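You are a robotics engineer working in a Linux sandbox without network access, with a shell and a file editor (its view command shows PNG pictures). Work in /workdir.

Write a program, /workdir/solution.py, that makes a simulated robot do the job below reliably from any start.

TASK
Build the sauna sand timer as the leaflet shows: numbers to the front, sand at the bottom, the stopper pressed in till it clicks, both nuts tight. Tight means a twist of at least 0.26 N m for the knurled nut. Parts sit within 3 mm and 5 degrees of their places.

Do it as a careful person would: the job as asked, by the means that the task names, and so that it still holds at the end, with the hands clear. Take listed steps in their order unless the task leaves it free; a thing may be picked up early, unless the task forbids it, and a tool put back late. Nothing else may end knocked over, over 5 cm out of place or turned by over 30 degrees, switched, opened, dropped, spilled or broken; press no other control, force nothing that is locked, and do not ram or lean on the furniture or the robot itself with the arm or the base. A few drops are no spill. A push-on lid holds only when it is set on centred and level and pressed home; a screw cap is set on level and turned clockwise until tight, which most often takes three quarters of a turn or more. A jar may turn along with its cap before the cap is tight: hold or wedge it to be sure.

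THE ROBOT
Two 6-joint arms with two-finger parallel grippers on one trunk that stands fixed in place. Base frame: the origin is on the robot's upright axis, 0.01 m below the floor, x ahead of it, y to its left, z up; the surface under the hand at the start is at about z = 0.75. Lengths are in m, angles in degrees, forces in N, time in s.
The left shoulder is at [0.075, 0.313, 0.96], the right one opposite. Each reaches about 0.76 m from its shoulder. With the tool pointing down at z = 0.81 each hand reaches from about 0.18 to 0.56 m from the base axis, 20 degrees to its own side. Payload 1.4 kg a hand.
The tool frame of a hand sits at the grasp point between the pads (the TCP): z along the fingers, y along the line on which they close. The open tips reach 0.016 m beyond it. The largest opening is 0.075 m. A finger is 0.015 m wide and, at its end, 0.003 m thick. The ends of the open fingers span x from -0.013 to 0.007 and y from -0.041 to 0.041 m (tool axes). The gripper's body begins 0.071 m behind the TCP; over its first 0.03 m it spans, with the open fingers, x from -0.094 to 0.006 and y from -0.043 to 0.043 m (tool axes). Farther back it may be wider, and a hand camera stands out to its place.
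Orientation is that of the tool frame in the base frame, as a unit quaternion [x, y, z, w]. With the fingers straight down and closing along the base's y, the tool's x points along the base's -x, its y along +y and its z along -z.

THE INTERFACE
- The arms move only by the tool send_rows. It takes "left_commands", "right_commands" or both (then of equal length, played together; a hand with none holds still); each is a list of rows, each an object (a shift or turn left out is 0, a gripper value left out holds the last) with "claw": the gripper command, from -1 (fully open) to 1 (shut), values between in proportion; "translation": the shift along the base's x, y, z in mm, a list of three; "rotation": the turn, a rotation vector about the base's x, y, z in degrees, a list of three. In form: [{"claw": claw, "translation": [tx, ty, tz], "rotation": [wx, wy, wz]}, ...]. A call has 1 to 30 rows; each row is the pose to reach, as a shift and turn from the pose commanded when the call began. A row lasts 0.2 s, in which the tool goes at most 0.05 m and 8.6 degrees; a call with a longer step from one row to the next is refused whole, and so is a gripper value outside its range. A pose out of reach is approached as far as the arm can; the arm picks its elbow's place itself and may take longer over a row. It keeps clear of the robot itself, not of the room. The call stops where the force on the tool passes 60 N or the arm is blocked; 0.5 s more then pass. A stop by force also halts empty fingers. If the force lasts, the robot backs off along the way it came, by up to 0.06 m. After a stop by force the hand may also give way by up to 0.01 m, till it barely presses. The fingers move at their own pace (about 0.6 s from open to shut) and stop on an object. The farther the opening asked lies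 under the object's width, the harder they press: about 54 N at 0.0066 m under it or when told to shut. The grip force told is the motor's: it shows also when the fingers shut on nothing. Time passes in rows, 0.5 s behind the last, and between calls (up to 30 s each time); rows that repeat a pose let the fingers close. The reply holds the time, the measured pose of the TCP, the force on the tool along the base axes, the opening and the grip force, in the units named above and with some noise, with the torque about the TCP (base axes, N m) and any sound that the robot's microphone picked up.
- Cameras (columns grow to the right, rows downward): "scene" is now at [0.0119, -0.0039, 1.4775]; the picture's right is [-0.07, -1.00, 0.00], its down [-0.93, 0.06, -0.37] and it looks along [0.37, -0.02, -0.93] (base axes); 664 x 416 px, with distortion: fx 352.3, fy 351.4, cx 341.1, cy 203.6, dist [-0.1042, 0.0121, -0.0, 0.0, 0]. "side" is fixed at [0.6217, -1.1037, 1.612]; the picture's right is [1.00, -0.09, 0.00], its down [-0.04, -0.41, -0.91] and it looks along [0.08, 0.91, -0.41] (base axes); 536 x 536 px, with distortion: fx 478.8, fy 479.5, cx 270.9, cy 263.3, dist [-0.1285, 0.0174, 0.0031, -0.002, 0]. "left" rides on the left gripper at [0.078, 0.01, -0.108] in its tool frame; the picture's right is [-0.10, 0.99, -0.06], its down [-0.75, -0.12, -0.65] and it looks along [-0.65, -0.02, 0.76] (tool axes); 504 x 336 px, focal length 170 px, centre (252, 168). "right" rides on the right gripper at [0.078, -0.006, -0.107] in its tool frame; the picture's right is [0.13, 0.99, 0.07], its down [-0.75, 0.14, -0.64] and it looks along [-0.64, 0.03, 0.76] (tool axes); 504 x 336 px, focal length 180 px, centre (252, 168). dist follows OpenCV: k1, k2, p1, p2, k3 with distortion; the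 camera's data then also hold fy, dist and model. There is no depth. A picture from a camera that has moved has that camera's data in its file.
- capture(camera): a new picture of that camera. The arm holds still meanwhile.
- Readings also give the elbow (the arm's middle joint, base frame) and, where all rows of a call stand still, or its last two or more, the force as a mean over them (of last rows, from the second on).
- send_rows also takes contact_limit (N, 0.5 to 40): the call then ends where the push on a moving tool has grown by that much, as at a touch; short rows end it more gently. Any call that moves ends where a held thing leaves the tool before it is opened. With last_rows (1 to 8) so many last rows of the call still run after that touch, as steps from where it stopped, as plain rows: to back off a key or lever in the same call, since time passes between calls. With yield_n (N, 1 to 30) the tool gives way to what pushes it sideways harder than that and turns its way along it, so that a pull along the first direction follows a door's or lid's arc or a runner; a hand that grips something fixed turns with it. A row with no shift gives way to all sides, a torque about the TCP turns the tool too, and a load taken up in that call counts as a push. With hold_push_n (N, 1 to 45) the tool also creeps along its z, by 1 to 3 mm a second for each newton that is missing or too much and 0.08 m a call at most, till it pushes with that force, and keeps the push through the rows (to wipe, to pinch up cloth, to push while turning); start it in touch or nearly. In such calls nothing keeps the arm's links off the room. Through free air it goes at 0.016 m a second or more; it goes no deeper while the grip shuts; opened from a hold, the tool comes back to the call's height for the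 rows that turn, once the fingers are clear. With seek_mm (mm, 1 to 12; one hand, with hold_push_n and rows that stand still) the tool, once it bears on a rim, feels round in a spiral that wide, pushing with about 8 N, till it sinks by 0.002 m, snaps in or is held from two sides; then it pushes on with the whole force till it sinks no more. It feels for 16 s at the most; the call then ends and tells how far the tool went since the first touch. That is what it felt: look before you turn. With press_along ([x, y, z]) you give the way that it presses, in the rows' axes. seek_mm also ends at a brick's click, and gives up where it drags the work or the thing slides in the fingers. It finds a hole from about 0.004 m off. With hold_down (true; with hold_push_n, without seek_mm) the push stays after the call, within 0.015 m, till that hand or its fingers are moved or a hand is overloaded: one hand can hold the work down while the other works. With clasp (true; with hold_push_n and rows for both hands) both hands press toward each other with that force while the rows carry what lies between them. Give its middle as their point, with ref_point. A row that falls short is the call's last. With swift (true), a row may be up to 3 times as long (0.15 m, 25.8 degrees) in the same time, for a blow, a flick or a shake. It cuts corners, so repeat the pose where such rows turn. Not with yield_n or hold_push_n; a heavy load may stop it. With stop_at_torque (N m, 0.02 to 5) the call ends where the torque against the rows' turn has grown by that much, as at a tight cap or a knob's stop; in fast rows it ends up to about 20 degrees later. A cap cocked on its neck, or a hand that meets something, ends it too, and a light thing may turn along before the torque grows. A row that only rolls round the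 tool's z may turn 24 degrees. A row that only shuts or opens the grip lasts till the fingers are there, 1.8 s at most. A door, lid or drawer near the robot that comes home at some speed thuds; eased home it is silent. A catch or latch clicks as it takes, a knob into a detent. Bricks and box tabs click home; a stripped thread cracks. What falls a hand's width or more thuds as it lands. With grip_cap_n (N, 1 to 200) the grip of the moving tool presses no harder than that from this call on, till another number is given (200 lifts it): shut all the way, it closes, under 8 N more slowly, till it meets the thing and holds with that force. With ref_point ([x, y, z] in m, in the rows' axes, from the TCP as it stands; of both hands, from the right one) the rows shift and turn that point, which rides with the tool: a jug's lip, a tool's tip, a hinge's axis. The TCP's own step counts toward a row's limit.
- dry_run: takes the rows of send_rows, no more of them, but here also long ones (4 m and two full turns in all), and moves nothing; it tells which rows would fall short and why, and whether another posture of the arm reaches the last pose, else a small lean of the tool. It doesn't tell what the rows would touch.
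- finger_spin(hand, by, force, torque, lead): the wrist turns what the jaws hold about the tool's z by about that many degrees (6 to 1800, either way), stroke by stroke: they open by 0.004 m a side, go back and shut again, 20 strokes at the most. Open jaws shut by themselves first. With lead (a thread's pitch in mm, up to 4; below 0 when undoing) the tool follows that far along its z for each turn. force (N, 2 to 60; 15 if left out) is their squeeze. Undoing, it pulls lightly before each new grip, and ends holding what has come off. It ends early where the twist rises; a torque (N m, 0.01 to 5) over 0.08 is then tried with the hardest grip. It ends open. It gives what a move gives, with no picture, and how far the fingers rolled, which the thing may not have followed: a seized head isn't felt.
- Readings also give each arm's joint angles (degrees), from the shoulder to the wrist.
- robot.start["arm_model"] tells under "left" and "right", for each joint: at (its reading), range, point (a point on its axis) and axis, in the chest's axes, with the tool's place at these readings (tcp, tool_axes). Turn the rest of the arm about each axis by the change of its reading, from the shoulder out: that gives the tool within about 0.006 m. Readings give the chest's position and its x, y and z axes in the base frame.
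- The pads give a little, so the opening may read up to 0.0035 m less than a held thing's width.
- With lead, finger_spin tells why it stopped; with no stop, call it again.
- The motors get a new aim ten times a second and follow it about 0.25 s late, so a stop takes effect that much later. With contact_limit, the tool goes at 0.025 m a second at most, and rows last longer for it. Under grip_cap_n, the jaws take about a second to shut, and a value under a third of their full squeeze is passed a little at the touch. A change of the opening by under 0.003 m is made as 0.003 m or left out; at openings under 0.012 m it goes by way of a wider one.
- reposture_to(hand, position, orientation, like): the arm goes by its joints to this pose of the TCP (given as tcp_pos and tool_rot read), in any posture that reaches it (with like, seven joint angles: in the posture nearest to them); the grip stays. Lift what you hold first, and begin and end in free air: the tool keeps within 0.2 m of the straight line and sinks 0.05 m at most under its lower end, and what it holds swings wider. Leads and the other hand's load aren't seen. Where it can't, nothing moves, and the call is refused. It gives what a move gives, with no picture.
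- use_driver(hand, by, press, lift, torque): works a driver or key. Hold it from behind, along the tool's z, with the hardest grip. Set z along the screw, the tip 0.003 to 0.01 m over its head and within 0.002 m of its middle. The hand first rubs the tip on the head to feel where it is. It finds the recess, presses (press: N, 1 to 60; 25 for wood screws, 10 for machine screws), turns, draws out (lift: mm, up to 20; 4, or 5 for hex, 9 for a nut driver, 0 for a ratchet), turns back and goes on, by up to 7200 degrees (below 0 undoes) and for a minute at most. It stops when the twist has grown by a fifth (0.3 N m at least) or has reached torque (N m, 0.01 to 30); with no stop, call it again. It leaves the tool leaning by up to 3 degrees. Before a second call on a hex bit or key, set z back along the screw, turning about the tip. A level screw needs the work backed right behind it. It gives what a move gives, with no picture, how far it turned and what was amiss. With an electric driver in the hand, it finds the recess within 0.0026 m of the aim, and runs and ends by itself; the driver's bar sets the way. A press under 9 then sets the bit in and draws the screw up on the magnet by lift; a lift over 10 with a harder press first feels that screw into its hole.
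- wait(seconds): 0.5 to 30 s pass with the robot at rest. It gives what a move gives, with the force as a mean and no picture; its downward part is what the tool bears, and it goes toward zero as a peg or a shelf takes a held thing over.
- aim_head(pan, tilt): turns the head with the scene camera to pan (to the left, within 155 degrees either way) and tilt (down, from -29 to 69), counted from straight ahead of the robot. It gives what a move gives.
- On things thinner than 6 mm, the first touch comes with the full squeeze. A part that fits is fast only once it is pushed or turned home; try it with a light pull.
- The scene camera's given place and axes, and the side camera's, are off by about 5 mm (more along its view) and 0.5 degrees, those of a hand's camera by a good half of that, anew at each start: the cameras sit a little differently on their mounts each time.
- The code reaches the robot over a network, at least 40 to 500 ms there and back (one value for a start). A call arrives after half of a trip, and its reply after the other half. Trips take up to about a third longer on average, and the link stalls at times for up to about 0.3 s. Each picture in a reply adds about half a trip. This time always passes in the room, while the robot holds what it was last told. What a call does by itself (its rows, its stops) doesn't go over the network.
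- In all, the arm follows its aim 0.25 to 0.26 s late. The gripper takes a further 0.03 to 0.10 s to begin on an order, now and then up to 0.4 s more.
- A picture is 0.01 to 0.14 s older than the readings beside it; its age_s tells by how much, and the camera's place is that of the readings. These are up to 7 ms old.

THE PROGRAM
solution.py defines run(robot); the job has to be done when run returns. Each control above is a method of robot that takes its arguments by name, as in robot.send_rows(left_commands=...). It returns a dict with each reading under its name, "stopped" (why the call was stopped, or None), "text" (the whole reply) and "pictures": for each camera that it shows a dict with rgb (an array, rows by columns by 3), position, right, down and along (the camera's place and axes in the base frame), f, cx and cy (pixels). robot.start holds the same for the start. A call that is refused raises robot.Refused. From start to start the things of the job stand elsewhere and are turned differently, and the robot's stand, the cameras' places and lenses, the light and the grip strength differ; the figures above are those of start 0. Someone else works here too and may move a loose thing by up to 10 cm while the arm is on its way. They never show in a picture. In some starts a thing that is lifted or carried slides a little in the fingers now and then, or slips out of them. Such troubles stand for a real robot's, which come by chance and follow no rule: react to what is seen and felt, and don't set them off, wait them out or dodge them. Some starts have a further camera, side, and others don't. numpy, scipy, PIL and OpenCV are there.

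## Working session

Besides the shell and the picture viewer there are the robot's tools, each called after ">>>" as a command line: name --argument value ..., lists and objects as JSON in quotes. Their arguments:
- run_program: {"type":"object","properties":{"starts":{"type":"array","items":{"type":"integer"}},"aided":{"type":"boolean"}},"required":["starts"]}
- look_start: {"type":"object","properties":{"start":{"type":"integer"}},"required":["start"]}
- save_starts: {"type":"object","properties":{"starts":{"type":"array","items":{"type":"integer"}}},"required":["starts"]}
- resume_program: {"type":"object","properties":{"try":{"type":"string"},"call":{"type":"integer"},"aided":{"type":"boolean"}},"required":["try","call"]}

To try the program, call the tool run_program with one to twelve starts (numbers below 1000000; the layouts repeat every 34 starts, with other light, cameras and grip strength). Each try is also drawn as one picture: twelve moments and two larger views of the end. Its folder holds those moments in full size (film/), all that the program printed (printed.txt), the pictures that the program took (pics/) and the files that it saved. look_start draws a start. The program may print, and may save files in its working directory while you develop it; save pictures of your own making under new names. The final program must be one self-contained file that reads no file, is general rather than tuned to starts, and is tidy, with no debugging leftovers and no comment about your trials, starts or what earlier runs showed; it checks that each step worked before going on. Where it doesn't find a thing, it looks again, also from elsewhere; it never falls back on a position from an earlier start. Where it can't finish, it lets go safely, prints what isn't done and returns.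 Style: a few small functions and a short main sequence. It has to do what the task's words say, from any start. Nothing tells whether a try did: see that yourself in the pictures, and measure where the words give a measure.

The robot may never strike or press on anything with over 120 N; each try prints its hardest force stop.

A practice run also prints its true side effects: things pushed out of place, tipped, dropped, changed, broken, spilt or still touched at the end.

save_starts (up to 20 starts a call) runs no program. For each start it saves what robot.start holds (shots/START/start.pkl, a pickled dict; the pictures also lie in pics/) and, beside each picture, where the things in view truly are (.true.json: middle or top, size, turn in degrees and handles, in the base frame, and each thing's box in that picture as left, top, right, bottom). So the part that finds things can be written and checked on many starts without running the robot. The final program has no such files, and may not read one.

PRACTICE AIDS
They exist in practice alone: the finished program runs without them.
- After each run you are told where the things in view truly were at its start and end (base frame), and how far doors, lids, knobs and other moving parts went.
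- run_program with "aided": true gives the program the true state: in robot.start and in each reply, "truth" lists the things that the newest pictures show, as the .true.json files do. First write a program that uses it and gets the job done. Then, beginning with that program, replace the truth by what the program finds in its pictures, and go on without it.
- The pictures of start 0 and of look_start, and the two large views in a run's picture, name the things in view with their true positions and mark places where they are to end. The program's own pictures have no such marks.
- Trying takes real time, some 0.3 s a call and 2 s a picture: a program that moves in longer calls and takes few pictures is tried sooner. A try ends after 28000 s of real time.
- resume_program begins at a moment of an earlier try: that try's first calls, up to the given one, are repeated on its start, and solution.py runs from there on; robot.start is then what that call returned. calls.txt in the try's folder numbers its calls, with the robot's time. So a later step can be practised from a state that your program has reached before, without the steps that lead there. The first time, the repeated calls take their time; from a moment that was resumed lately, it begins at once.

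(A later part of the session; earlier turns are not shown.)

```bash
cd /workdir; cat src/75_plan.py; cat src/60_room.py src/70_survey.py
```

```text
# ---------------------------------------------------------------- choosing grips and views

# place: the part's foot (mm) in the frame of what bears it; rim: the height at which it meets its hole or rod;
# slack: how far above its place it is let go; squeeze: N.
Part = namedtuple("Part", "place rim slack squeeze bearer", defaults=["base"])
PARTS = {
    "scale": Part((*SLOT, 8), BASE_TOP, 0, 35),
    "glass": Part((*SEAT, 8), BASE_TOP, 0, 20),
    "spindle 1": Part((*RODS[1], 20), ROD_TOP, 1, 25),
    "spindle 2": Part((*RODS[0], 20), ROD_TOP, 1, 25),
    "crossbar": Part((*SEAT, 120), ROD_TOP, 0.5, 40),
    "stopper": Part((*SEAT, 127), 134, 2, 25),
    "washer 1": Part((*RODS[0], 134), ROD_TOP, 5.5, 20),
    "washer 2": Part((*RODS[1], 134), ROD_TOP, 5.5, 20),
    "nut 1": Part((*RODS[0], 138.3), ROD_TOP, 8, 25),
    "nut 2": Part((*RODS[1], 138.3), ROD_TOP, 8, 25),
}
# The spindle that the scale leans on when it has to be gripped anew, and its place meanwhile.
PROP, ON_PEG = "spindle 1", Part((*SPINDLE_PEGS[1], 0), PEG_TOP, 1, 25, "mat")

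# How a part can be pinched: where (mm ahead, aside and up, as the hand comes), its width there, how the hand
# may be pitched (the middle one is the best) and is turned and canted (degrees), and whether it bears a push.
Hold = namedtuple("Hold", "point width pitches yaw cant firm", defaults=(0, 0, True))
ANY, STEEP = range(10, 91, 8), range(42, 91, 6)
HOLDS = {
    "scale": [Hold((0, 0, 97), 50, ANY, yaw) for yaw in (90, 270)]
             + [Hold((-8, 0, 90), 5, ANY, yaw) for yaw in (0, 180)],
    "glass": [Hold((0, 0, z), 26, ANY) for z in (100, 108, 88)],
    "spindle": [Hold((0, 0, z), 21, ANY) for z in (84, 50)],
    "crossbar": [Hold((x, 0, 11.3), 44, STEEP) for x in (0, -25, 25)]
                + [Hold((x, -1.2 * side, 10.8), 46, STEEP, 0, 18 * side) for x in (0, -50) for side in (1, -1)]
                + [Hold((-2, -17.8 * side, 8.3), 16, (82, 90, 98), 0, 38 * side, False) for side in (1, -1)],
    "stopper": [Hold((0, 0, 18.5), 34, STEEP)],
    "washer": [Hold((0, 0, z), 24, STEEP) for z in (7, 10)],
    "nut": [Hold((0, 0, 12), 26, STEEP)],
}
# For a part that lies on its side: how far above its middle and where along it (mm), its width, and the hand's turns.
LYING_HOLDS = {"scale": (7.5, (53, 90), 50, (90, 270)), "glass": (4, (25,), 26, (0,)), "spindle": (4, (50,), 21, (0,)),
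               "stopper": (4, (13,), 34, (0,)), "nut": (4, (7,), 26, (0,))}
FIRST_TURN = 45 * DEG
NUT_OPENING = 0.046
STROKE_STEP = 8
FREE_MAT = [(x, y, 0) for x, y in zip(np.linspace(-0.15, 0.15, 7), itertools.cycle((-0.06, -0.09)))]
STAND_OFF = 0.025
SWEEP = 0.006
# A canted hand meets the mat so much sooner than the crossbar in it.
CANT_DROP = 0.007

# A hand's pose in the part's frame, how well it does (from 0 to 1), and whether it bears a push.
Grip = namedtuple("Grip", "score hand width pose firm")
GOOD_ENOUGH = 0.25


def place_of(model, name, height=0.0):
    part = model.parts[name]
    return model.where(part.bearer) @ pose(np.array(part.place) * MM * model.size + height * UP)


def rim_height(model, name):
    """How far above its place the part meets its hole or rod."""
    return (model.parts[name].rim - model.parts[name].place[2]) * MM * model.size


def is_in_place(model, name):
    T = inverse(place_of(model, name)) @ model.where(name)
    return (np.linalg.norm(T[:2, 3]) < 4 * MM and abs(T[2, 3]) < (5 + PARTS[name].slack) * MM
            and T[2, 2] > 0.9 and (name != "scale" or T[1, 1] > 0.9))


def way_in(model, name):
    """Where the part is let go, and where it is held for a first look before it goes in."""
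    offset = (0, -0.015, 0.03) if PARTS[name].rim == BASE_TOP else (0, 0, 0.02)
    return [place_of(model, name, PARTS[name].slack * MM) @ turn(2, -FIRST_TURN * (kind(name) == "nut")),
            place_of(model, name, rim_height(model, name)) @ pose(offset)]


def way_down(at, short=0.0):
    return [lifted(at, short), lifted(at, 0.05)]


def spins_of(name):
    """The turns about its foot that leave a part as good as before."""
    return [turn(2, yaw * DEG) for yaw in range(0, 360, {"scale": 360, "crossbar": 180}.get(name, 15))]


def easiest(room, grips, way, width):
    """The score of the grip that best reaches both ends of a way, and that grip."""
    model, hand, (low, high) = room.model, room.hand, way

    def comfort(grip):
        first = ease(model, hand, low @ grip)
        if first < 0:
            return first
        lean = abs(model.joints_for(hand, low @ grip)[0][4] - np.pi / 2)
        return min(first, ease(model, hand, high @ grip)) * (1 - 0.1 * lean) * trust(model, hand, low @ grip)

    best = (0.0, None)
    for bound, grip in sorted(((comfort(grip), grip) for grip in grips), key=score_of, reverse=True):
        if bound <= best[0]:
            break
        if room.gap(low @ grip, width + SWEEP) > 0.3 * MM:
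            gap = min(room.best_opening(lifted(low, height) @ grip, width)[0] for height in (0.007, 0.02))
            best = max(best, (bound * min(1, gap / 0.007), grip), key=score_of)
    return best


def is_lying(model, name):
    return model.where(name)[2, 2] < 0.7 and kind(name) in LYING_HOLDS


def holds_of(model, name):
    if not is_lying(model, name):
        return HOLDS[kind(name)]
    above, alongs, width, yaws = LYING_HOLDS[kind(name)]
    return HOLDS[kind(name)] + [Hold((x, 0, z), width, range(pitch - 40, pitch + 41, 10), yaw, 0, False)
                                for z in alongs for yaw in yaws for x, pitch in ((-above, 0), (above, 180))]


def grips_at(model, name, way):
    """For either hand and each hold, the best grip on the part if it stood at the low end of a way."""
    holds, model, grips = holds_of(model, name), model.copy(), []
    model.put(name, way[0], np.zeros(6))
    for room in (Room(model, hand, ignore=HANDS) for hand in HANDS):
        for order, hold in enumerate(holds):
            point, width = np.array(hold.point) * MM * model.size, hold.width * MM * model.size
            for pitch in hold.pitches:
                T = turn(2, hold.yaw * DEG) @ pose(point) @ turn(0, hold.cant * DEG) @ turn(1, (90 + pitch) * DEG)
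                score, T = easiest(room, [spin @ T @ inverse(PINCH) for spin in spins_of(name)], way, width)
                liking = 1 - 0.03 * order - 0.3 * abs(pitch - np.mean(hold.pitches)) / np.ptp(hold.pitches)
                grips.append(Grip(score * liking, room.hand, width, T, hold.firm))
    return grips


def placing_grips(model, name):
    return [grip._replace(score=grip.score * grip.firm) for grip in grips_at(model, name, way_in(model, name))]


def best_of_both(taking, leaving):
    """The grip that does best both for taking a part and for leaving it."""
    scores = np.minimum([grip.score for grip in taking], [grip.score for grip in leaving])
    return taking[scores.argmax()]._replace(score=scores.max())


def direct_grip(model, name):
    return best_of_both(grips_at(model, name, way_down(model.where(name))), placing_grips(model, name))


def is_pegged(model):
    return np.linalg.norm(model.where(PROP, "board")[:3, 3] / model.size / MM - ON_PEG.place) < 4


def resting_spots(model, name):
    """Free spots where the part can be left for a while.

    The scale topples unless it leans on a spindle, and a spindle that is not on its peg bears only a light lean.
    """
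    board, spots = model.where("board"), []
    if name == "scale":
        posts, foot, lean = ([PROP], 0.033, 9.5) if is_pegged(model) else (["spindle 1", "spindle 2"], 0.025, 5.5)
        spots += [(post, model.where(post) @ turn(2, yaw * DEG) @ pose((0, foot * side * model.size, 0.4 * MM))
                   @ turn(0, lean * side * DEG)) for post in posts if model.where(post)[2, 2] > 0.99
                  for yaw in range(0, 360, 15 * len(posts)) for side in (1, -1)]
    else:
        spots += [(None, board @ pose(at) @ turn(2, yaw * DEG))
                  for at in FREE_MAT for yaw in range(0, 360 // len(spins_of(name)), 30)]
    if name == "crossbar":
        on_rails = board @ pose(np.append(np.mean(RAILS, 0), 8) * MM * model.size)
        spots += [("board", on_rails @ turn(2, yaw * DEG)) for yaw in range(-40, 41, 10)]
    if is_lying(model, name):
        spots += [(None, board @ pose(at) @ turn(2, yaw * DEG) @ on_its_side(name) @ turn(2, face * DEG))
                  for at in FREE_MAT for yaw in (-120, -90, 90, 120) for face in (0, 180)[:1 + (name == "scale")]]
    rooms = {prop: Room(model, "left", ignore=(*HANDS, name, prop)) for prop in dict(spots)}
    return [at for prop, at in spots if rooms[prop].tree.query(carry(at, KIT[name].cloud))[0].min() > 0.008]


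def stopovers(model, name):
    """For each resting spot: how well the part gets on from there, its pose, and the grips that can leave it there."""
    spots, last = resting_spots(model, name), placing_grips(model, name)
    taking = [grips_at(model, name, way_down(at)) for at in spots]
    leaving = [grips_at(model, name, way_down(at, CANT_DROP)) for at in spots] if name == "crossbar" else taking
    direct = [best_of_both(grips, last).score for grips in taking]
    return [(max(score, *(0.3 * min(s, best_of_both(grips, g).score) for s, g in zip(direct, leaving))), at, left)
            for score, at, grips, left in zip(direct, spots, taking, leaving)]


def choose_grip(model, name):
    """A grip that takes the part to its place, or else to a spot where it can be gripped anew."""
    options = [direct_grip(model, name)]
    if options[0].score < GOOD_ENOUGH:
        first = grips_at(model, name, way_down(model.where(name)))
        for onward, _, grips in stopovers(model, name):
            grip = best_of_both(first, grips)
            options.append(grip._replace(score=0.35 * min(grip.score, onward)))
    grip = max(options, key=score_of)
    if grip.score <= 0:
        raise Trouble(f"no hand can take the {name} to its place")
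    say('grip', name, grip.hand, grip.score, options[0].score, grip.width / MM, np.arcsin(-grip.pose[2, 2]) / DEG)
    return grip


def best_spin(model, name, way):
    """How well the held part can be left at the low end of a way, and how it is best turned for that."""
    hand, held = model.parents[name], model.values[name]
    score, grip = easiest(Room(model, hand, ignore=HANDS), [spin @ inverse(held) for spin in spins_of(name)],
                          [lifted(way[0], 0.002), way[1]], model.opening[hand])
    return score, grip @ held if score else None


def choose_stopover(model, name, last_resort):
    """Where the held part is best left, so that another grip can take it on."""
    options = [(0.0, last_resort)]
    for onward, at, _ in stopovers(model, name):
        score, spin = best_spin(model, name, way_down(at, CANT_DROP * (name == "crossbar")))
        if score:
            options.append((min(score, onward) + 0.05 * (score + onward), at @ spin))
    return max(options, key=score_of)[1]


def steepest_pose(model, point):
    """The hand whose shut fingers can point down on a point most steeply, and its pose."""
    rooms, spot = [Room(model, hand, ignore=HANDS) for hand in HANDS], pose(point)
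    for pitch in range(74, 10, -4):
        poses = [tool_pose((0, 0, 0), yaw * DEG, pitch * DEG) @ inverse(FINGERTIP) for yaw in range(-90, 91, 5)]
        score, T, hand = max(((*easiest(room, poses, [lifted(spot, 0.004), lifted(spot, 0.02)], 0), room.hand)
                              for room in rooms), key=score_of)
        if score > 0.5:
            return hand, spot @ T
    raise Trouble("no hand reaches there")


def prodding_pose(model, way):
    """A hand, and the pose from the scale's place in which its shut fingers touch the back (1) or the front (-1)."""
    place, options = place_of(model, "scale"), []
    for hand, side in SIDE.items():
        room = Room(model, hand, ignore=(*HANDS, "scale"))
        for height, yaw, pitch in itertools.product((55, 75, 90), range(18, 103, 6), (0, 15, 30, 45)):
            T = tool_pose(np.array((-19 * side, 0, height)) * MM * model.size, (90 - yaw * side) * DEG, pitch * DEG)
            T = T @ turn(2, -side * np.pi / 2 if way > 0 else 0) @ pose((0, 0, -0.014))
            x, y, z = carry(T, FINGER_CLOUD).T / model.size
            T = pose((0, way * (2.5 * MM - min(way * y[(np.abs(x) < 0.026) & (z < 0.106)])) * model.size, 0)) @ T
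            touch, ready = place @ T, place @ pose((0, way * STAND_OFF, 0)) @ T
            score = min(ease(model, hand, touch), ease(model, hand, ready))
            if score > 0:
                score = min(score, 0.2 + room.gap(touch, 0) / 0.008, room.gap(ready, 0) / 0.015)
                options.append((score * trust(model, hand, touch), hand, T))
    score, hand, T = max(options, key=score_of, default=(0, None, None))
    if score <= 0:
        raise Trouble("no finger reaches the scale")
    say('prod', score, hand, T[:3, 2], T[:3, 3] / MM)
    return hand, T


def view_pose(model, hand, targets, along, works=()):
    """A pose from which the hand's camera sees the targets along a line, clear of the other hand's work."""
    room, model, worker = Room(model, hand), model.copy(), OTHER[hand]
    for T in works:
        room.add_hand(T, model.opening[worker] + max(PLAYS))
        model.joints[worker] = model.joints_for(worker, T)[0]
    focus, lens, views = np.mean(targets, 0), model.values[hand + " lens"][:3, 3], []
    distances = [d for d in (0.14, 0.17, 0.21, 0.27, 0.35) if d > 2.2 * np.linalg.norm(targets - focus, axis=1).max()]
    for yaw, slope, distance, aside, above in itertools.product(
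            range(-100, 101, 15), (12, 32, 52), distances, (-33, 0, 33), (5, 22)):
        sight = tool_pose(focus, yaw * DEG, slope * DEG)[:3, 2]
        eye = focus - distance * sight
        T = tool_pose(eye, (yaw + aside) * DEG, (slope + 40 - above) * DEG) @ pose(-lens)
        views.append((abs(unit(along) @ sight) / distance, eye, T))
    best = (0.0, None)
    for bound, eye, T in sorted(views, key=score_of, reverse=True):
        if bound <= best[0]:
            break
        if ease(model, hand, T) > 0.2 and room.gap(T, model.opening[hand]) > 0.025:
            model.joints[hand] = model.joints_for(hand, T)[0]
            score = bound * np.mean(~model.hidden(eye, targets, ignore=KIT)) ** 2 * trust(model, hand, T)
            if score > best[0] and room.way_to(T):
                best = (score, T)
    return best


def longest_stroke(model, name):
    """The hand that can turn a nut farthest in one go, and its poses from the nut's foot, clockwise."""
    place, strokes = pose(place_of(model, name)[:3, 3]), []
    for hand, pitch in itertools.product(HANDS, range(82, 10, -8)):
        room = Room(model, hand, ignore=(*HANDS, name))
        poses = [tool_pose(UP * 0.0115, yaw * DEG, pitch * DEG) @ inverse(PINCH)
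                 for yaw in range(180, -181, -STROKE_STEP)]
        for free, run in itertools.groupby(poses, key=lambda T: ease(model, hand, lifted(place, 0.02) @ T) > 0.3
                                           and room.gap(place @ T, NUT_OPENING) > 0.003):
            run = list(run)
            strokes.append((free * (len(run) - 1) * np.sqrt(pitch) * trust(model, hand, place @ run[0]), hand, run))
    score, hand, stroke = max(strokes, key=score_of)
    if not score:
        raise Trouble(f"no hand can turn {name}")
    return hand, stroke


# ---------------------------------------------------------------- reach and room

ARM_RADIUS = 0.05
HANDS_APART = 0.03
OFF_CHEST = 0.35
SAG = 0.006
PLAYS = (0.016, 0.008, 0.024)


def ease(model, hand, T):
    """From 0 at the edge of the arm's reach to 1 well inside it; below 0 out of reach."""
    joints, spare = model.joints_for(hand, T)
    slack = np.minimum(joints - JOINT_LOW, JOINT_HIGH - joints) - np.array([4, 4, 4, 4, 15, 4]) * DEG
    return min(1.0, (spare - 0.006) / 0.04, slack.min() / (12 * DEG))


def trust(model, hand, T):
    """1 for a pose unlike those at which things went wrong, and about half as much for each that it is like."""
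    steps = [to_step(inverse(bad) @ T) / doubt(40, 40, 20, 20) for bad in model.mishaps[hand]]
    return np.prod([1 - 0.5 * np.exp(-0.5 * step @ step) for step in steps])


def hand_pieces(opening):
    return [(PALM, np.eye(4)), (CAMERA, np.eye(4))] + [(FINGER[s], pose((0, s * opening / 2, 0))) for s in (1, -1)]


def bones(model, hand, T):
    """Points along the middle of the forearm and wrist."""
    elbow, forearm_end, wrist = arm_frames(hand, model.joints_for(hand, T)[0])[1][2:5]
    return np.vstack([np.linspace(elbow, forearm_end, 9), np.linspace(forearm_end, wrist, 4)])


def route(model, hand, T, height, back=0.0):
    """A way through the joints to a pose, that rises to a height, draws back and eases round its corners."""
    def drawn_back(at, distance):
        return pose(distance * unit((arm_root(hand) - carry(at, -WRIST_TO_TCP)) * (1, 1, 0))) @ at

    def joints(at):
        lacking = max(0.0, 0.006 - model.joints_for(hand, at)[1])
        return model.joints_for(hand, drawn_back(at, 1.5 * lacking))[0].clip(JOINT_LOW + 3 * DEG, JOINT_HIGH - 3 * DEG)

    def raised(at):
        rise = max(0, height - at[2, 3])
        return pose((np.clip(OFF_CHEST - at[0, 3], 0, rise / 2), 0, rise)) @ at

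    start, path = model.where(hand), []
    up, over = raised(start), raised(T)
    stops = [start, up, drawn_back(up, back), drawn_back(over, back), over, T]
    for leg, (A, B) in enumerate(zip(stops, stops[1:])):
        a, b = joints(A), joints(B)
        length = max(np.linalg.norm((B - A)[:3, 3]) / 0.03, np.abs(b - a).max() / (7 * DEG))
        shares = eased(int(length + 2 * min(1, length) + 0.99))
        path += [a + share * (b - a) if leg == 2 else joints(between(A, B, share)) for share in shares]
    return path or [joints(T)]


class Room:
    """All that a hand could run into, as points."""

    def __init__(self, model, hand, ignore=()):
        self.model, self.hand, self.floor = model, hand, model.where("board")[2, 3] - 1 * MM
        names = [n for n in KIT if n in model.values and n not in ignore and model.parents[n] != hand]
        clouds = [carry(model.where(n), KIT[n].cloud * model.size) for n in names]
        self.points = np.vstack([*clouds, carry(model.where("board"), LEAFLET.cloud), CHEST.cloud])
        self.padding, self.tree = np.zeros(len(self.points)), KDTree(self.points)
        if OTHER[hand] not in ignore:
            self.add_hand(model.where(OTHER[hand]), model.opening[OTHER[hand]])

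    def add_hand(self, T, opening):
        skin = bones(self.model, OTHER[self.hand], T)[:, None] + np.vstack([np.eye(3), -np.eye(3)]) * ARM_RADIUS
        self.points = np.vstack([self.points, *skin, *(carry(T @ at, s.cloud) for s, at in hand_pieces(opening))])
        self.padding = np.append(self.padding, np.full(len(self.points) - len(self.padding), HANDS_APART))
        self.tree = KDTree(self.points)

    def gap(self, T, opening, load=None):
        """The room round the hand at this pose, up to 30 mm. A load is a part's name and its pose in the hand."""
        points = carry(inverse(T), self.points)
        distances, nearest = self.tree.query(bones(self.model, self.hand, T), distance_upper_bound=0.12)
        gap = min(0.03, (distances - self.padding.take(nearest, mode="clip")).min() - ARM_RADIUS)
        for shape, at in hand_pieces(opening):
            spare = 0.0 if shape in FINGER.values() else 0.006
            local = points - at[:3, 3]
            near = beyond(shape.bounds, local) - self.padding < gap + spare
            gap = min(gap, carry(T @ at, shape.corners)[:, 2].min() - self.floor - spare,
                      (shape.gaps(local[near]) - self.padding[near]).min(initial=1) - spare)
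        if load:
            local = carry(inverse(load[1]), points) / self.model.size
            gap = min(gap, beyond(KIT[load[0]].bounds, local).min(),
                      carry(T @ load[1], KIT[load[0]].cloud)[:, 2].min() - self.floor)
        return gap

    def best_opening(self, T, width):
        """The most room that fingers can have which are open round some width, and their opening for it."""
        best = (-1.0, width)
        for opening in np.minimum(np.add(PLAYS, width), FULL_OPENING):
            best = max(best, (self.gap(T, opening), opening))
            if not -0.01 < best[0] < 0.007:
                break
        return best

    def way_to(self, T, load=None):
        """The shortest way to a pose that keeps well clear of everything, or else clearest; None if there is none."""
        model, hand = self.model, self.hand

        def gap(at):
            return self.gap(lifted(at, -SAG), model.opening[hand], load)

        def crowding(path, limit):
            total = 0.0
            for joints in np.linspace([model.joints[hand]] + path[:-1], path, 3, endpoint=False).reshape(-1, 6)[::-1]:
                at = model.hand_at(hand, joints)
                free = gap(at)
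                wanted = min(0.022, *(least + 0.3 * np.linalg.norm(at[:3, 3] - end) for end, least in ends))
                total += max(0.0, wanted - free)
                if total >= limit or free < min(0.006, *(least for _, least in ends)):
                    return np.inf
            return total

        if self.gap(T, model.opening[hand], load) < -0.003:
            return None
        ends, best = [(end[:3, 3], gap(end) - 0.003) for end in (model.where(hand), T)], (np.inf, None)
        for back, height in itertools.product((0, 0.08), self.floor + np.arange(0.05, 0.4, 0.04)):
            path = route(model, hand, T, height, back)
            best = min(best, (crowding(path, best[0]), path), key=score_of)
            if best[0] < 0.003:
                break
        return best[1]


# ---------------------------------------------------------------- the first look round

# Where on the board the kit keeps each part (mm), and how far from there to look first.
HOMES = {
    "glass": ((*GLASS_HOLDER, 2), 10), "scale": ((*SCALE_HOLDER, 1), 45), "crossbar": ((245, 97, 8), 45),
    "washer 1": ((*WASHER_PEGS[0], 8), 10), "washer 2": ((*WASHER_PEGS[1], 8), 10),
    "spindle 1": ((*SPINDLE_PEGS[1], 0), 45), "spindle 2": ((*SPINDLE_PEGS[0], 0), 45),
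    "stopper": ((140, -40, 0), 80), "nut 1": ((260, -85, 0), 110), "nut 2": ((260, -85, 0), 110),
}


def find_board(rig):
    """Finds the board and the base with the head camera, and leaves the head turned to them."""
    for pan, tilt in ((5, 55), (25, 50), (-20, 50), (5, 40)):
        rig.take_in(rig.robot.aim_head(pan=pan, tilt=tilt))
        model, picture = rig.model.copy(), rig.picture("scene")
        ahead = turn(2, pan * DEG) @ pose((0.47, 0, 0.752)) @ turn(2, -np.pi / 2)
        model.put("board", ahead, doubt(80, 8, 0, 10))
        model.put("base", pose(np.array((*JIG, 0)) * MM * model.size), doubt(1.5, 0, 0, 0.5), "board")
        find_mat(model, picture)
        if is_seen(model, [picture], "base"):
            align(model, picture)
            rig.model.adopt(model)
            return picture
    raise Trouble("the kit is nowhere to be seen")


def calibrate(rig, hand):
    """Learns how a hand and its camera really sit, from a few views of the board."""
    model = rig.model
    for index, (x, y, z, yaw, pitch) in enumerate(((200, -60, 230, 25, 70), (130, -30, 190, 55, 50),
                                                   (240, 0, 180, -5, 60))):
        view = tool_pose(np.array((-x * SIDE[hand], y, z)) * MM, (90 - yaw * SIDE[hand]) * DEG, pitch * DEG)
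        rig.travel(hand, model.where("board") @ view)
        picture = rig.picture(hand)
        if index == 0:
            fingers = [name for name in FINGERS if name.startswith(hand)]
            model.fit([picture], fingers, step=model.search([picture], fingers))
            find_mat(model, picture)
        align(model, picture)


def survey(rig):
    """Finds the kit, and learns the arms' errors. A part that doesn't show yet is looked for again in its turn."""
    for hand in HANDS:
        rig.drive(hand, route(rig.model, hand, PARKED[hand], PARKED[hand][2, 3]))
        rig.parked.add(hand)
    picture = find_board(rig)
    for name, (home, within) in HOMES.items():
        near = np.array(home) * MM * rig.model.size
        if not locate(rig.model, [picture], name, near, within * MM):
            rig.model.put(name, pose(near), doubt(2, 0.5, 0.5, 2), "board")
    for hand in ("right", "left"):
        calibrate(rig, hand)
```

```bash
cd /workdir; ls runs | tail -12; ls dev; grep -n "" runs/062_start37/log.txt | awk -F: '$1>0' | grep -n "washer 2" | head -20
```

```text
059_start37
060_start114
060_start37
061_start114
062_start206
062_start213
062_start226
062_start37
a_1
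a_28
b_1
b_28
a5.py
a5b.py
brief.sh
build.py
c.py
cal.py
cal2.py
cmp.py
d.py
dbg.py
e1.py
ed.py
err.py
f.py
fing.py
fing2.py
g.py
gaps.py
geom.py
h.py
hand.py
jerr.py
jerr2.py
jl.py
jq.py
kin.py
kp.py
leans.py
lib.py
m1.py
m1c.py
m2.py
m3.py
m4.py
mk_held.py
mk_scale.py
mont.py
near.py
par.json
path.py
pnp.py
q.py
q1.py
reach.py
rect.py
s1.py
scale_looks.pkl
sfm.py
show.py
sights.py
slim.py
t1.py
t2.py
t3.py
t4.py
t5.py
t6.py
t7.py
t_al.py
t_b2.py
t_bar.py
t_batch.py
t_board.py
t_cal.py
t_cb.py
t_cb2.py
t_cb3.py
t_cb4.py
t_chain.py
t_conf.py
t_face.py
t_find.py
t_free.py
t_held.py
t_held2.py
t_held3.py
t_lab.py
t_lie.py
t_loc.py
t_own.py
t_plan.py
t_prod.py
t_read.py
t_replay.py
t_z.py
tr.py
u.py
v_a.py
v_lab.py
v_min.py
v_sp.py
v_tick.py
wind.py
x1.py
x10.py
x11.py
x12.py
x13.py
x2.py
x3.py
x4.py
x5.py
x6.py
x7.py
x8.py
x9.py
xlib.py
zoom.py
10:10:[4] > locate washer 2
11:11:[4] < locate washer 2 True
406:406:[431] > mount washer 2 19.3 min
407:407:[437] > take washer 2
408:408:[437] grip washer 2 right 0.85 0.85 22.16 48.0
409:409:[441] > confirm washer 2
410:410:[441] sight washer 2 0.72 0.82 25.26 29.19
411:411:[441] < confirm washer 2 True
413:413:[444] > confirm washer 2
414:414:[444] sight washer 2 0.69 0.83 21.39 26.35
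415:415:[444] SHIFTED washer 2 (0.1 -1.2 -0.1) (0.2 -0.1 0.1)
416:416:[444] < confirm washer 2 True
420:420:[449] sight washer 2 0.64 0.45 18.34 7.57
421:421:[449] sight washer 2 0.64 0.67 18.34 12.46
423:423:[449] > insert washer 2
427:427:[455] sight washer 2 0.4 0.36 14.48 10.72
428:428:[455] sight washer 2 0.4 0.24 14.48 6.29
431:431:[459] sight washer 2 0.33 0.35 12.83 8.03
432:432:[459] sight washer 2 0.33 0.27 12.83 7.13
447:447:[475] sight washer 2 0.33 0.33 12.48 11.34
```

```bash
cd /workdir; sed -n 372,520p runs/062_start37/log.txt | cut -c1-170
```

```text
[395] grip washer 1 left 0.86 0.86 22.13 48.0
[400] > confirm washer 1
[400] sight washer 1 0.79 0.76 19.94 19.57
[400] < confirm washer 1 True
[401]    settle (-1.7 1.2 -2.9) 0.0 0.7 (-0.0 -0.0 -0.4 0.1 -0.1 -0.1)
[403] > confirm washer 1
[403] sight washer 1 0.71 0.7 16.02 15.94
[403] < confirm washer 1 True
[404]    settle (2.6 -0.3 4.2) 0.0 0.7 (0.0 0.2 -0.5 0.4 -0.1 0.0)
[405]    settle (-0.1 -0.7 1.7) 0.0 0.7 (-0.0 0.4 -0.7 0.5 -0.2 0.0)
[406]    settle (-1.5 2.1 -3.5) 0.0 0.0 (0.1 0.2 -0.5 0.1 0.0 0.0)
[407]    settle (0.7 -1.6 3.2) 0.0 0.1 (0.0 0.4 -0.8 0.5 -0.0 -0.0)
[408]    settle (0.9 0.2 1.1) 0.0 1.4 (0.1 0.4 -0.7 0.5 0.1 0.1)
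[409] width 22.13 19.9 18.4
[412] held (-0.5 0.2 -0.2) (0.3 -0.3 -0.2) at (268.6 -31.6 -93.4)
[412] sight washer 1 0.78 0.79 16.7 17.08
[412] sight washer 1 0.78 0.86 16.7 17.87
[412] spin 1.0
[412] > insert washer 1
[414] view 1.88
[417]    settle (-0.9 1.1 -1.4) 0.0 0.7 (0.1 0.0 -0.2 -0.0 0.0 0.1)
[420] held (-0.1 0.6 -0.2) (0.3 0.8 -0.2) at (-0.7 -1.3 20.0)
[420] sight washer 1 0.52 0.56 15.54 16.43
[420] sight washer 1 0.52 0.43 15.54 10.13
[421]    settle (-0.0 -0.6 -0.8) 0.0 0.5 (0.0 -0.0 -0.3 0.1 -0.0 0.1)
[424] held (-0.1 0.8 -0.3) (0.2 0.7 -0.2) at (0.6 0.1 15.4)
[424] sight washer 1 0.52 0.37 15.3 8.46
[424] sight washer 1 0.52 0.4 15.3 8.46
[425] tap (0.0 0.0 0.0) (-0.7 0.6 0.4) (0.1 -0.3 -0.2) (-0.3 -0.2 0.1)
[426]    lower (-0.0 0.4 0.9) 7.61 (0.9 0.0 0.5)
[431] > confirm washer 1
[431] sight washer 1 0.6 0.63 20.65 21.62
[431] < confirm washer 1 True
[431] placed True (-56.2 -2.9 134.0) (-0.1 -0.4) base (0.4 30.3 -0.0)
[431] > mount washer 2 19.3 min
[437] > take washer 2
[437] grip washer 2 right 0.85 0.85 22.16 48.0
[441] > confirm washer 2
[441] sight washer 2 0.72 0.82 25.26 29.19
[441] < confirm washer 2 True
[442]    settle (-1.8 0.0 -2.1) 0.0 0.0 (-0.1 -0.1 -0.5 0.7 -0.2 -0.1)
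[444] > confirm washer 2
[444] sight washer 2 0.69 0.83 21.39 26.35
[444] SHIFTED washer 2 (0.1 -1.2 -0.1) (0.2 -0.1 0.1)
[444] < confirm washer 2 True
[445]    settle (-0.0 -0.1 0.1) 0.0 0.9 (-0.1 -0.1 -0.2 0.1 -0.2 -0.0)
[446] width 22.16 19.8 18.1
[449] held (-0.1 -0.2 -0.0) (-0.1 -0.0 0.1) at (237.0 -33.5 -85.3)
[449] sight washer 2 0.64 0.45 18.34 7.57
[449] sight washer 2 0.64 0.67 18.34 12.46
[449] spin 1.0
[449] > insert washer 2
[450] view 1.88
[452]    settle (0.3 -0.5 0.8) 0.0 -0.1 (0.0 -0.0 0.3 -0.3 -0.1 -0.0)
[455] held (-0.8 0.1 1.2) (-0.1 0.2 0.0) at (-0.6 0.9 20.8)
[455] sight washer 2 0.4 0.36 14.48 10.72
[455] sight washer 2 0.4 0.24 14.48 6.29
[456]    settle (0.9 0.2 1.0) 0.0 0.5 (0.0 0.0 0.2 -0.1 -0.2 -0.0)
[459] held (1.2 1.5 -0.9) (0.1 1.0 -0.0) at (1.1 -2.4 16.6)
[459] sight washer 2 0.33 0.35 12.83 8.03
[459] sight washer 2 0.33 0.27 12.83 7.13
[460] tap (0.0 0.0 0.0) (3.0 2.0 3.5) (0.5 -0.8 -0.1) (0.5 0.1 2.4)
[461] tap (-0.4 0.4 0.0) (2.2 2.5 3.7) (0.5 -0.6 0.2) (0.4 0.0 2.0)
[462]    lower (4.2 3.8 6.8) 17.1 (1.0 0.7 2.4)
[463] tap (0.1 -0.8 0.0) (2.4 1.1 4.0) (0.4 -0.6 -0.1) (-0.1 0.2 2.6)
[464] tap (0.6 0.8 0.0) (2.9 2.1 3.9) (0.6 -0.7 -0.0) (0.9 1.0 1.3)
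[465]    lower (3.7 2.9 6.7) 17.13 (0.5 -0.3 1.9)
[466]    lower (5.8 4.4 6.5) 19.82 (-0.2 0.0 2.2)
[467] tap (-1.1 -0.2 0.0) (0.9 1.0 4.0) (0.5 -0.5 0.1) (-0.2 -0.3 1.0)
[468]    lower (2.8 2.7 6.6) 16.94 (0.4 -0.3 1.5)
[469]    lower (4.0 3.6 6.5) 19.77 (0.8 -0.2 3.2)
[470] tap (1.0 -0.7 0.0) (3.8 0.6 3.8) (0.5 -0.6 -0.1) (0.8 -0.6 1.3)
[471]    lower (5.7 2.0 6.6) 16.92 (-0.4 -0.1 2.1)
[472]    settle (-0.4 -0.8 -3.9) 0.0 0.5 (0.1 0.0 -0.3 0.4 0.0 -0.0)
[475] held (1.1 0.6 -1.7) (0.2 2.1 -0.2) at (2.2 -0.9 15.4)
[475] sight washer 2 0.33 0.33 12.48 11.34
[475] sight washer 2 0.33 0.21 12.48 6.75
[476] tap (-0.0 0.0 0.0) (2.9 1.4 4.2) (0.2 -0.5 0.1) (0.9 0.4 1.3)
[477]    lower (4.0 2.3 7.3) 15.05 (0.5 -0.1 1.1)
[478]    lower (5.1 3.4 7.1) 17.75 (0.5 0.4 2.4)
[479] tap (-0.3 -0.5 0.0) (1.4 0.7 4.4) (0.2 -0.4 0.0) (-0.4 -0.1 0.5)
[480]    lower (3.3 2.3 7.2) 15.21 (-0.2 -0.2 2.0)
[481]    lower (4.3 3.3 7.3) 18.23 (0.2 -0.8 3.8)
[482] tap (0.7 0.3 0.0) (2.0 1.2 4.3) (0.2 -0.5 0.2) (-0.7 0.1 0.9)
[483]    lower (4.0 2.4 7.3) 15.3 (0.1 -0.3 1.2)
[484]    lower (5.4 3.7 6.9) 17.91 (0.3 -0.8 2.7)
[485] tap (-0.9 0.4 0.0) (0.4 1.7 4.1) (0.2 -0.5 0.0) (0.3 -0.1 1.3)
[486]    lower (1.8 2.7 6.9) 15.01 (0.1 0.2 0.8)
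[487]    lower (3.1 3.8 7.1) 18.12 (0.5 -0.8 3.1)
[488] tap (0.5 -1.0 0.0) (1.7 0.5 4.5) (0.1 -0.4 -0.0) (-0.4 -0.3 1.6)
[489]    lower (3.9 2.1 7.2) 15.27 (-0.7 -0.5 1.5)
[490]    lower (5.0 3.0 7.3) 18.29 (-0.2 0.1 1.8)
[491]    lower (6.2 3.8 6.9) 20.81 (-0.1 -0.6 2.2)
[492] tap (0.4 1.2 0.0) (1.1 1.5 4.0) (0.0 -0.3 0.1) (-0.3 -0.3 -0.5)
[493]    lower (2.6 2.8 7.1) 15.24 (-0.2 -0.1 0.6)
[494]    lower (4.1 4.0 7.1) 18.15 (0.2 -0.6 2.6)
[495]    settle (-0.2 0.2 -0.3) 0.0 0.2 (0.1 -0.1 -0.1 0.1 -0.1 -0.1)
[498] held (0.2 0.0 -0.9) (0.1 1.8 -0.1) at (-0.1 0.4 16.4)
[498] sight washer 2 0.34 0.46 12.38 12.24
[498] sight washer 2 0.34 0.24 12.38 7.42
[499] tap (-0.0 -0.0 0.0) (3.0 2.2 4.0) (0.6 -1.0 -0.1) (0.3 -0.1 1.8)
[500]    lower (4.6 3.7 7.0) 14.5 (0.4 0.0 2.9)
[501] tap (0.7 -0.2 0.0) (1.4 1.7 3.8) (0.3 -0.3 0.2) (0.0 0.5 -1.3)
[502]    lower (3.3 3.1 7.0) 14.8 (0.7 0.5 2.4)
[503] tap (-0.6 0.8 0.0) (1.1 1.9 4.2) (0.2 -0.6 -0.0) (1.1 -0.3 0.8)
[504]    lower (2.9 3.2 7.1) 14.95 (0.8 0.8 1.1)
[505]    lower (3.1 3.8 6.9) 17.75 (0.0 -0.3 2.1)
[506] tap (-0.2 -1.2 0.0) (2.3 0.2 4.4) (0.4 -0.6 -0.1) (0.4 -0.1 0.6)
[507]    lower (3.8 1.3 6.9) 14.69 (1.0 -1.0 1.5)
[508]    lower (5.2 2.6 6.6) 17.3 (0.5 0.0 2.0)
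[509]    lower (7.1 4.0 7.0) 20.66 (0.9 -0.5 3.8)
[510] tap (1.1 0.9 0.0) (1.9 1.7 3.9) (0.4 -0.4 0.0) (-1.2 -0.7 1.3)
[511]    lower (2.9 2.4 6.7) 14.56 (0.4 -0.5 1.6)
[512]    lower (4.9 4.1 6.9) 17.65 (0.0 -0.2 2.4)
[513] tap (-1.6 0.1 0.0) (1.9 3.6 4.1) (0.6 -0.9 0.2) (-0.4 0.2 2.1)
[514]    settle (-0.3 0.3 -0.5) 0.0 1.1 (0.1 -0.1 -0.2 0.2 -0.0 -0.1)
[517] held (-1.1 0.3 0.7) (-0.3 1.5 0.3) at (-1.8 0.9 19.9)
[517] sight washer 2 0.44 0.48 15.37 15.93
[517] sight washer 2 0.44 0.42 15.37 9.53
[518] tap (0.0 -0.0 0.0) (0.1 0.6 2.4) (-0.0 -0.1 0.2) (0.7 0.0 -0.6)
[519]    lower (0.3 0.8 2.6) 10.0 (0.1 0.5 0.5)
[520]    lower (-0.0 0.6 -0.7) 9.2 (-0.5 -1.2 0.6)
[525] > confirm washer 2
[525] sight washer 2 0.46 0.46 19.99 19.69
[525] < confirm washer 2 True
[525] placed True (55.8 -2.9 134.2) (0.3 -0.1) base (0.1 31.1 -0.0)
[525] > mount nut 1 25.8 min
[530] > take nut 1
[530] grip nut 1 left 0.86 0.86 24.03 48.0
[535] > confirm nut 1
[535] sight nut 1 0.76 0.76 16.47 16.27
[535] < confirm nut 1 True
[536]    settle (-2.4 1.2 -2.5) 0.0 1.0 (-0.2 -0.0 -0.3 -0.2 -0.2 0.1)
[538] > confirm nut 1
[538] sight nut 1 0.68 0.69 15.0 15.09
[538] < confirm nut 1 True
[540]    settle (1.6 -0.9 2.7) 0.0 1.2 (-0.1 0.2 -0.5 0.3 -0.2 -0.1)
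[541]    settle (0.6 -0.5 1.1) 0.0 0.8 (-0.1 0.3 -0.6 0.5 -0.1 0.1)
[542] width 24.03 23.2 23.6
[545] held (-0.0 0.6 0.1) (0.0 0.0 0.0) at (319.7 -117.5 -106.1)
[545] sight nut 1 0.54 0.59 12.02 12.92
[545] sight nut 1 0.54 0.57 12.02 11.21
[545] spin 1.0
[545] > insert nut 1
[547] view 2.05
[550]    settle (-1.8 0.1 -2.8) 0.0 0.4 (0.0 -0.0 -0.4 0.1 0.3 0.3)
[553] held (0.3 0.2 0.0) (0.0 0.1 0.0) at (0.9 -3.6 15.0)
[553] sight nut 1 0.58 0.64 19.59 21.64
[553] sight nut 1 0.58 0.63 19.59 21.16
```

```bash
cd /workdir/dev; cat tr.py; cat show.py; cat dbg.py; cat build.py
```

```text
# tr.py RUN first last thing hand
from lib import *
r,a,b,n,h=sys.argv[1:6]
for e in load(r):
    if e[0]=='call' and int(a)<=e[1]<=int(b):
        t=[x for x in e[4].get('truth') or [] if n in x['name']]
        if e[2]=='capture': print(e[1],e[3]['camera'],*[(x['centre'],x['yaw'],x['tilt'],x['foot_top_z']) for x in t])
        elif h!='-': print(e[1],e[2],*[e[4][h+k] for k in ('_gripper_width','_ft_force','_tcp_pos')])
# show.py RUN first last [thing[:z_mm] zoom] [raw]  -> pics/b.png
from lib import *
a=[x for x in sys.argv[1:] if x not in('raw','both')]; L=load(a[0]); ims=[];lab=[]
for c,pic,s,tr in views(L):
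    if (str(c) in a[1].split(",") if "," in a[1] else int(a[1])<=c<=int(a[2])):
        m=model_of(s); p=pic()
        for names in ([['mat'],m.things()] if 'both' in sys.argv else [['mat']] if 'raw' in sys.argv else [m.things()]):
            if len(a)>3:
                n,*z=a[3].split(':'); at=np.array([float(x) for x in (['0','0']+z)[-3:]])*MM if z else KIT[n].middle
                ims.append(draw(m,p,names,float(a[4]),(carry(m.where(n),at*m.size),(360,360))))
            else: ims.append(cv2.resize(draw(m,p,names,1.4),(705,470)))
            lab.append(f'{c} {p.camera}')
mont(ims,4 if len(a)>3 else 2,'/workdir/pics/b.png',lab)

# ---- practice harness
import pickle, time, traceback, base64, zlib, os
np.set_printoptions(precision=2, suppress=True, linewidth=200)
_LOG = []; _TXT = open('log.txt', 'w')
def say(*a): a[0] is None or print(f'[{_Spy.calls}]', *[round(float(x), 2) if isinstance(x, (float, np.floating)) else '(' + ' '.join(f'{v:.1f}' for v in x.ravel()) + ')' if isinstance(x, np.ndarray) else x for x in a], file=_TXT, flush=True)
_T0 = time.time(); _TROUBLES = [0]; _SC = [0]
class _Spy:
    calls = 0
    def __init__(s, robot): s.r = robot; s.extra = 'clock' not in robot.start; s.start = robot.wait(seconds=0.5) if s.extra else robot.start; s.Refused = robot.Refused
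    def __getattr__(s, n):
        def f(**kw):
            if time.time() - _T0 > 60 * globals().get('MINUTES', 45) or _TROUBLES[0] > globals().get('TROUBLES', 2): raise RuntimeError('cap')
            o = getattr(s.r, n)(**kw); _Spy.calls += 1
            if n == 'capture' and o.get('truth'):
                for t in o['truth']:
                    if t['name'] == 'minute scale' and _RIG[0].model.parents.get('scale') == 'base' and _SC[-1] != (t['centre'], t['tilt']): _SC.append((t['centre'], t['tilt'])); say('TRUE scale', *_SC[-1])
            _LOG.append(('call', _Spy.calls, n, kw, dict(o)))
            if n != 'capture':
                extra = [l for l in o['text'].split('\n') if not l.startswith(('clock', 'left_', 'right_', 'chest', 'head pan', 'left joints', 'right joints', 'truth', 'stops so far'))]
                if extra: say('TEXT', extra)
            return o
        return f
_RIG = [None]
def snap(tag):
    rig = _RIG[0]; d = {k: v for k, v in vars(rig).items() if k not in ('robot', 'model', 'reply')}
    _LOG.append(('snap', _Spy.calls, tag, copy.deepcopy({k: v for k, v in vars(rig.model).items() if k != 'parts'}), copy.deepcopy(d)))
_send = Rig.send
def _s(self, *a, **k):
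    snap('send'); return _send(self, *a, **k)
Rig.send = _s
_pic = Rig.picture
def _p(self, *a, **k):
    snap('pic'); return _pic(self, *a, **k)
Rig.picture = _p
_init = Rig.__init__
def _i(self, robot):
    _init(self, robot); _RIG[0] = self
    if _STATE:
        _Spy.calls, m, d = pickle.loads(zlib.decompress(base64.b64decode(_STATE[min(_STATE, key=lambda c: abs(c - robot.start['clock']))]))); vars(self.model).update(m); vars(self).update(d); self.take_in(robot.start); _Spy.calls += robot.extra
Rig.__init__ = _i
def _trace(name):
    g = globals()[name]
    def f(*a, **k):
        args = [x for x in a if isinstance(x, str)]; t = time.process_time(); snap(name + ' ' + ' '.join(args)); say('>', name, *args, *([f'{(time.time() - _T0) / 60:.1f} min'] if name in ('mount', 'tighten', 'straighten') else [])); _TROUBLES[0] += name == 'back_off'
        try: r = g(*a, **k)
        except Trouble as e: say('!', name, *args, e); raise
        if isinstance(r, (bool, np.bool_)): say('<', name, *args, r)
        return r
    globals()[name] = f; f.__name__ = name
for _n in _TRACE:
    if _n in globals(): _trace(_n)
STEPS = [(n, s and globals()[s.__name__]) for n, s in STEPS]
_survey, _fit, _STEP, _insert = survey, fit, [0], insert
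def survey(rig):
    if 'board' not in rig.model.values: _survey(rig)
def fit(rig, name, finish):
    if rig.model.parts[name] == ON_PEG: return _fit(rig, name, finish)
    _STEP[0] += 1
    if _STEP[0] <= getattr(rig, 'stage', 0) or _STEP[0] in globals().get('SKIP', ()): return
    if 'DROP' in globals():
        try: _fit(rig, name, None)
        except Trouble:
            for h in HANDS:
                if rig.load(h): let_go(rig, rig.load(h)[0])
    else: _fit(rig, name, finish)
    rig.stage = _STEP[0]
    if _STEP[0] == 14 and globals().get('FORWARD'):
        say('FORWARD test'); hand, touch = prodding_pose(rig.model, 1); make_finger(rig, hand)
        goal = lambda d: place_of(rig.model, 'scale') @ pose((0, d, 0)) @ touch
        rig.travel(hand, goal(STAND_OFF))
        for d in (12, 4, 0, -2, -4, -6, -7):
            if lean_of_scale(rig, hand) < -2.5 * MM: break
            rig.nudge(hand, 0.8 * (goal(d * MM) - rig.model.where(hand))[:3, 3])
        rig.slide(hand, pose((goal(STAND_OFF) - goal(0))[:3, 3]) @ rig.command(hand), 0.004)
        _fit(rig, name, finish)
def insert(rig, name, spin):
    if name in globals().get('DROP', ()):
        DROP.remove(name); hand = rig.model.parents[name]; d = np.random.default_rng(_Spy.calls).normal(size=2) * 0.006
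        rig.rise(hand, 0.06); rig.open(hand, rig.model.opening[hand] + 0.008)
        rig.rise(hand, 0.07); rig.shut(hand, 20); raise Trouble('DROPPED')
    _insert(rig, name, spin)
_run = run
def run(robot):
    global _T0; _T0 = time.time()
    _LOG.append(('call', 0, 'start', {}, dict(robot.start)))
    try: _run(_Spy(robot))
    except Exception: say(traceback.format_exc()); print(traceback.format_exc()[-200:])
    finally:
        snap('end'); say('cpu', round(time.process_time())); pickle.dump(_LOG, open('log.pkl', 'wb'))
# build.py [final] | [extra.py] [resume RUN CALL [RUN CALL ...]]
import sys,glob,pickle,zlib,base64,re
a=sys.argv[1:]; s=''.join(open(f).read() for f in sorted(glob.glob('/workdir/src/*.py')))
if 'final' in a:
    s=re.sub(r'^ *say\(.*\n','',s,flags=re.M).rstrip()+'\n'
else:
    for f in a:
        if f.endswith('.py'): s+='\n'+open(f).read()
    st={}
    if 'resume' in a:
      r=a[a.index('resume')+1:]
      for run,c in zip(r[::2],r[1::2]):
        L=pickle.load(open(f'/workdir/runs/{run}/log.pkl','rb'))
        e=[x for x in L if x[0]=='snap' and x[1]==int(c) and x[2] not in('send','pic')] or [x for x in L if x[0]=='snap' and x[1]==int(c)]
        clock=[x[4]['clock'] for x in L if x[0]=='call' and x[1]<=int(c) and 'clock' in x[4]][-1]
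        st[clock]=base64.b64encode(zlib.compress(pickle.dumps((e[-1][1],e[-1][3],e[-1][4])))).decode(); print('state',e[-1][2],clock); del L
    s+=f'\n_STATE={st!r}\n_TRACE="survey mount take insert press tighten search_for read_scale confirm set_down locate back_off straighten rock_back prod_scale come_close".split()\n'+open('/workdir/dev/dbg.py').read()
open('/workdir/solution.py','w').write(s); compile(s,'s','exec')
```

```bash
cd /workdir/dev; export OMP_NUM_THREADS=1 OPENBLAS_NUM_THREADS=1; python show.py 062_start37 "458,459,497,498,516,517," 0 "washer 2" 6 both
```

```text
(no output)
```

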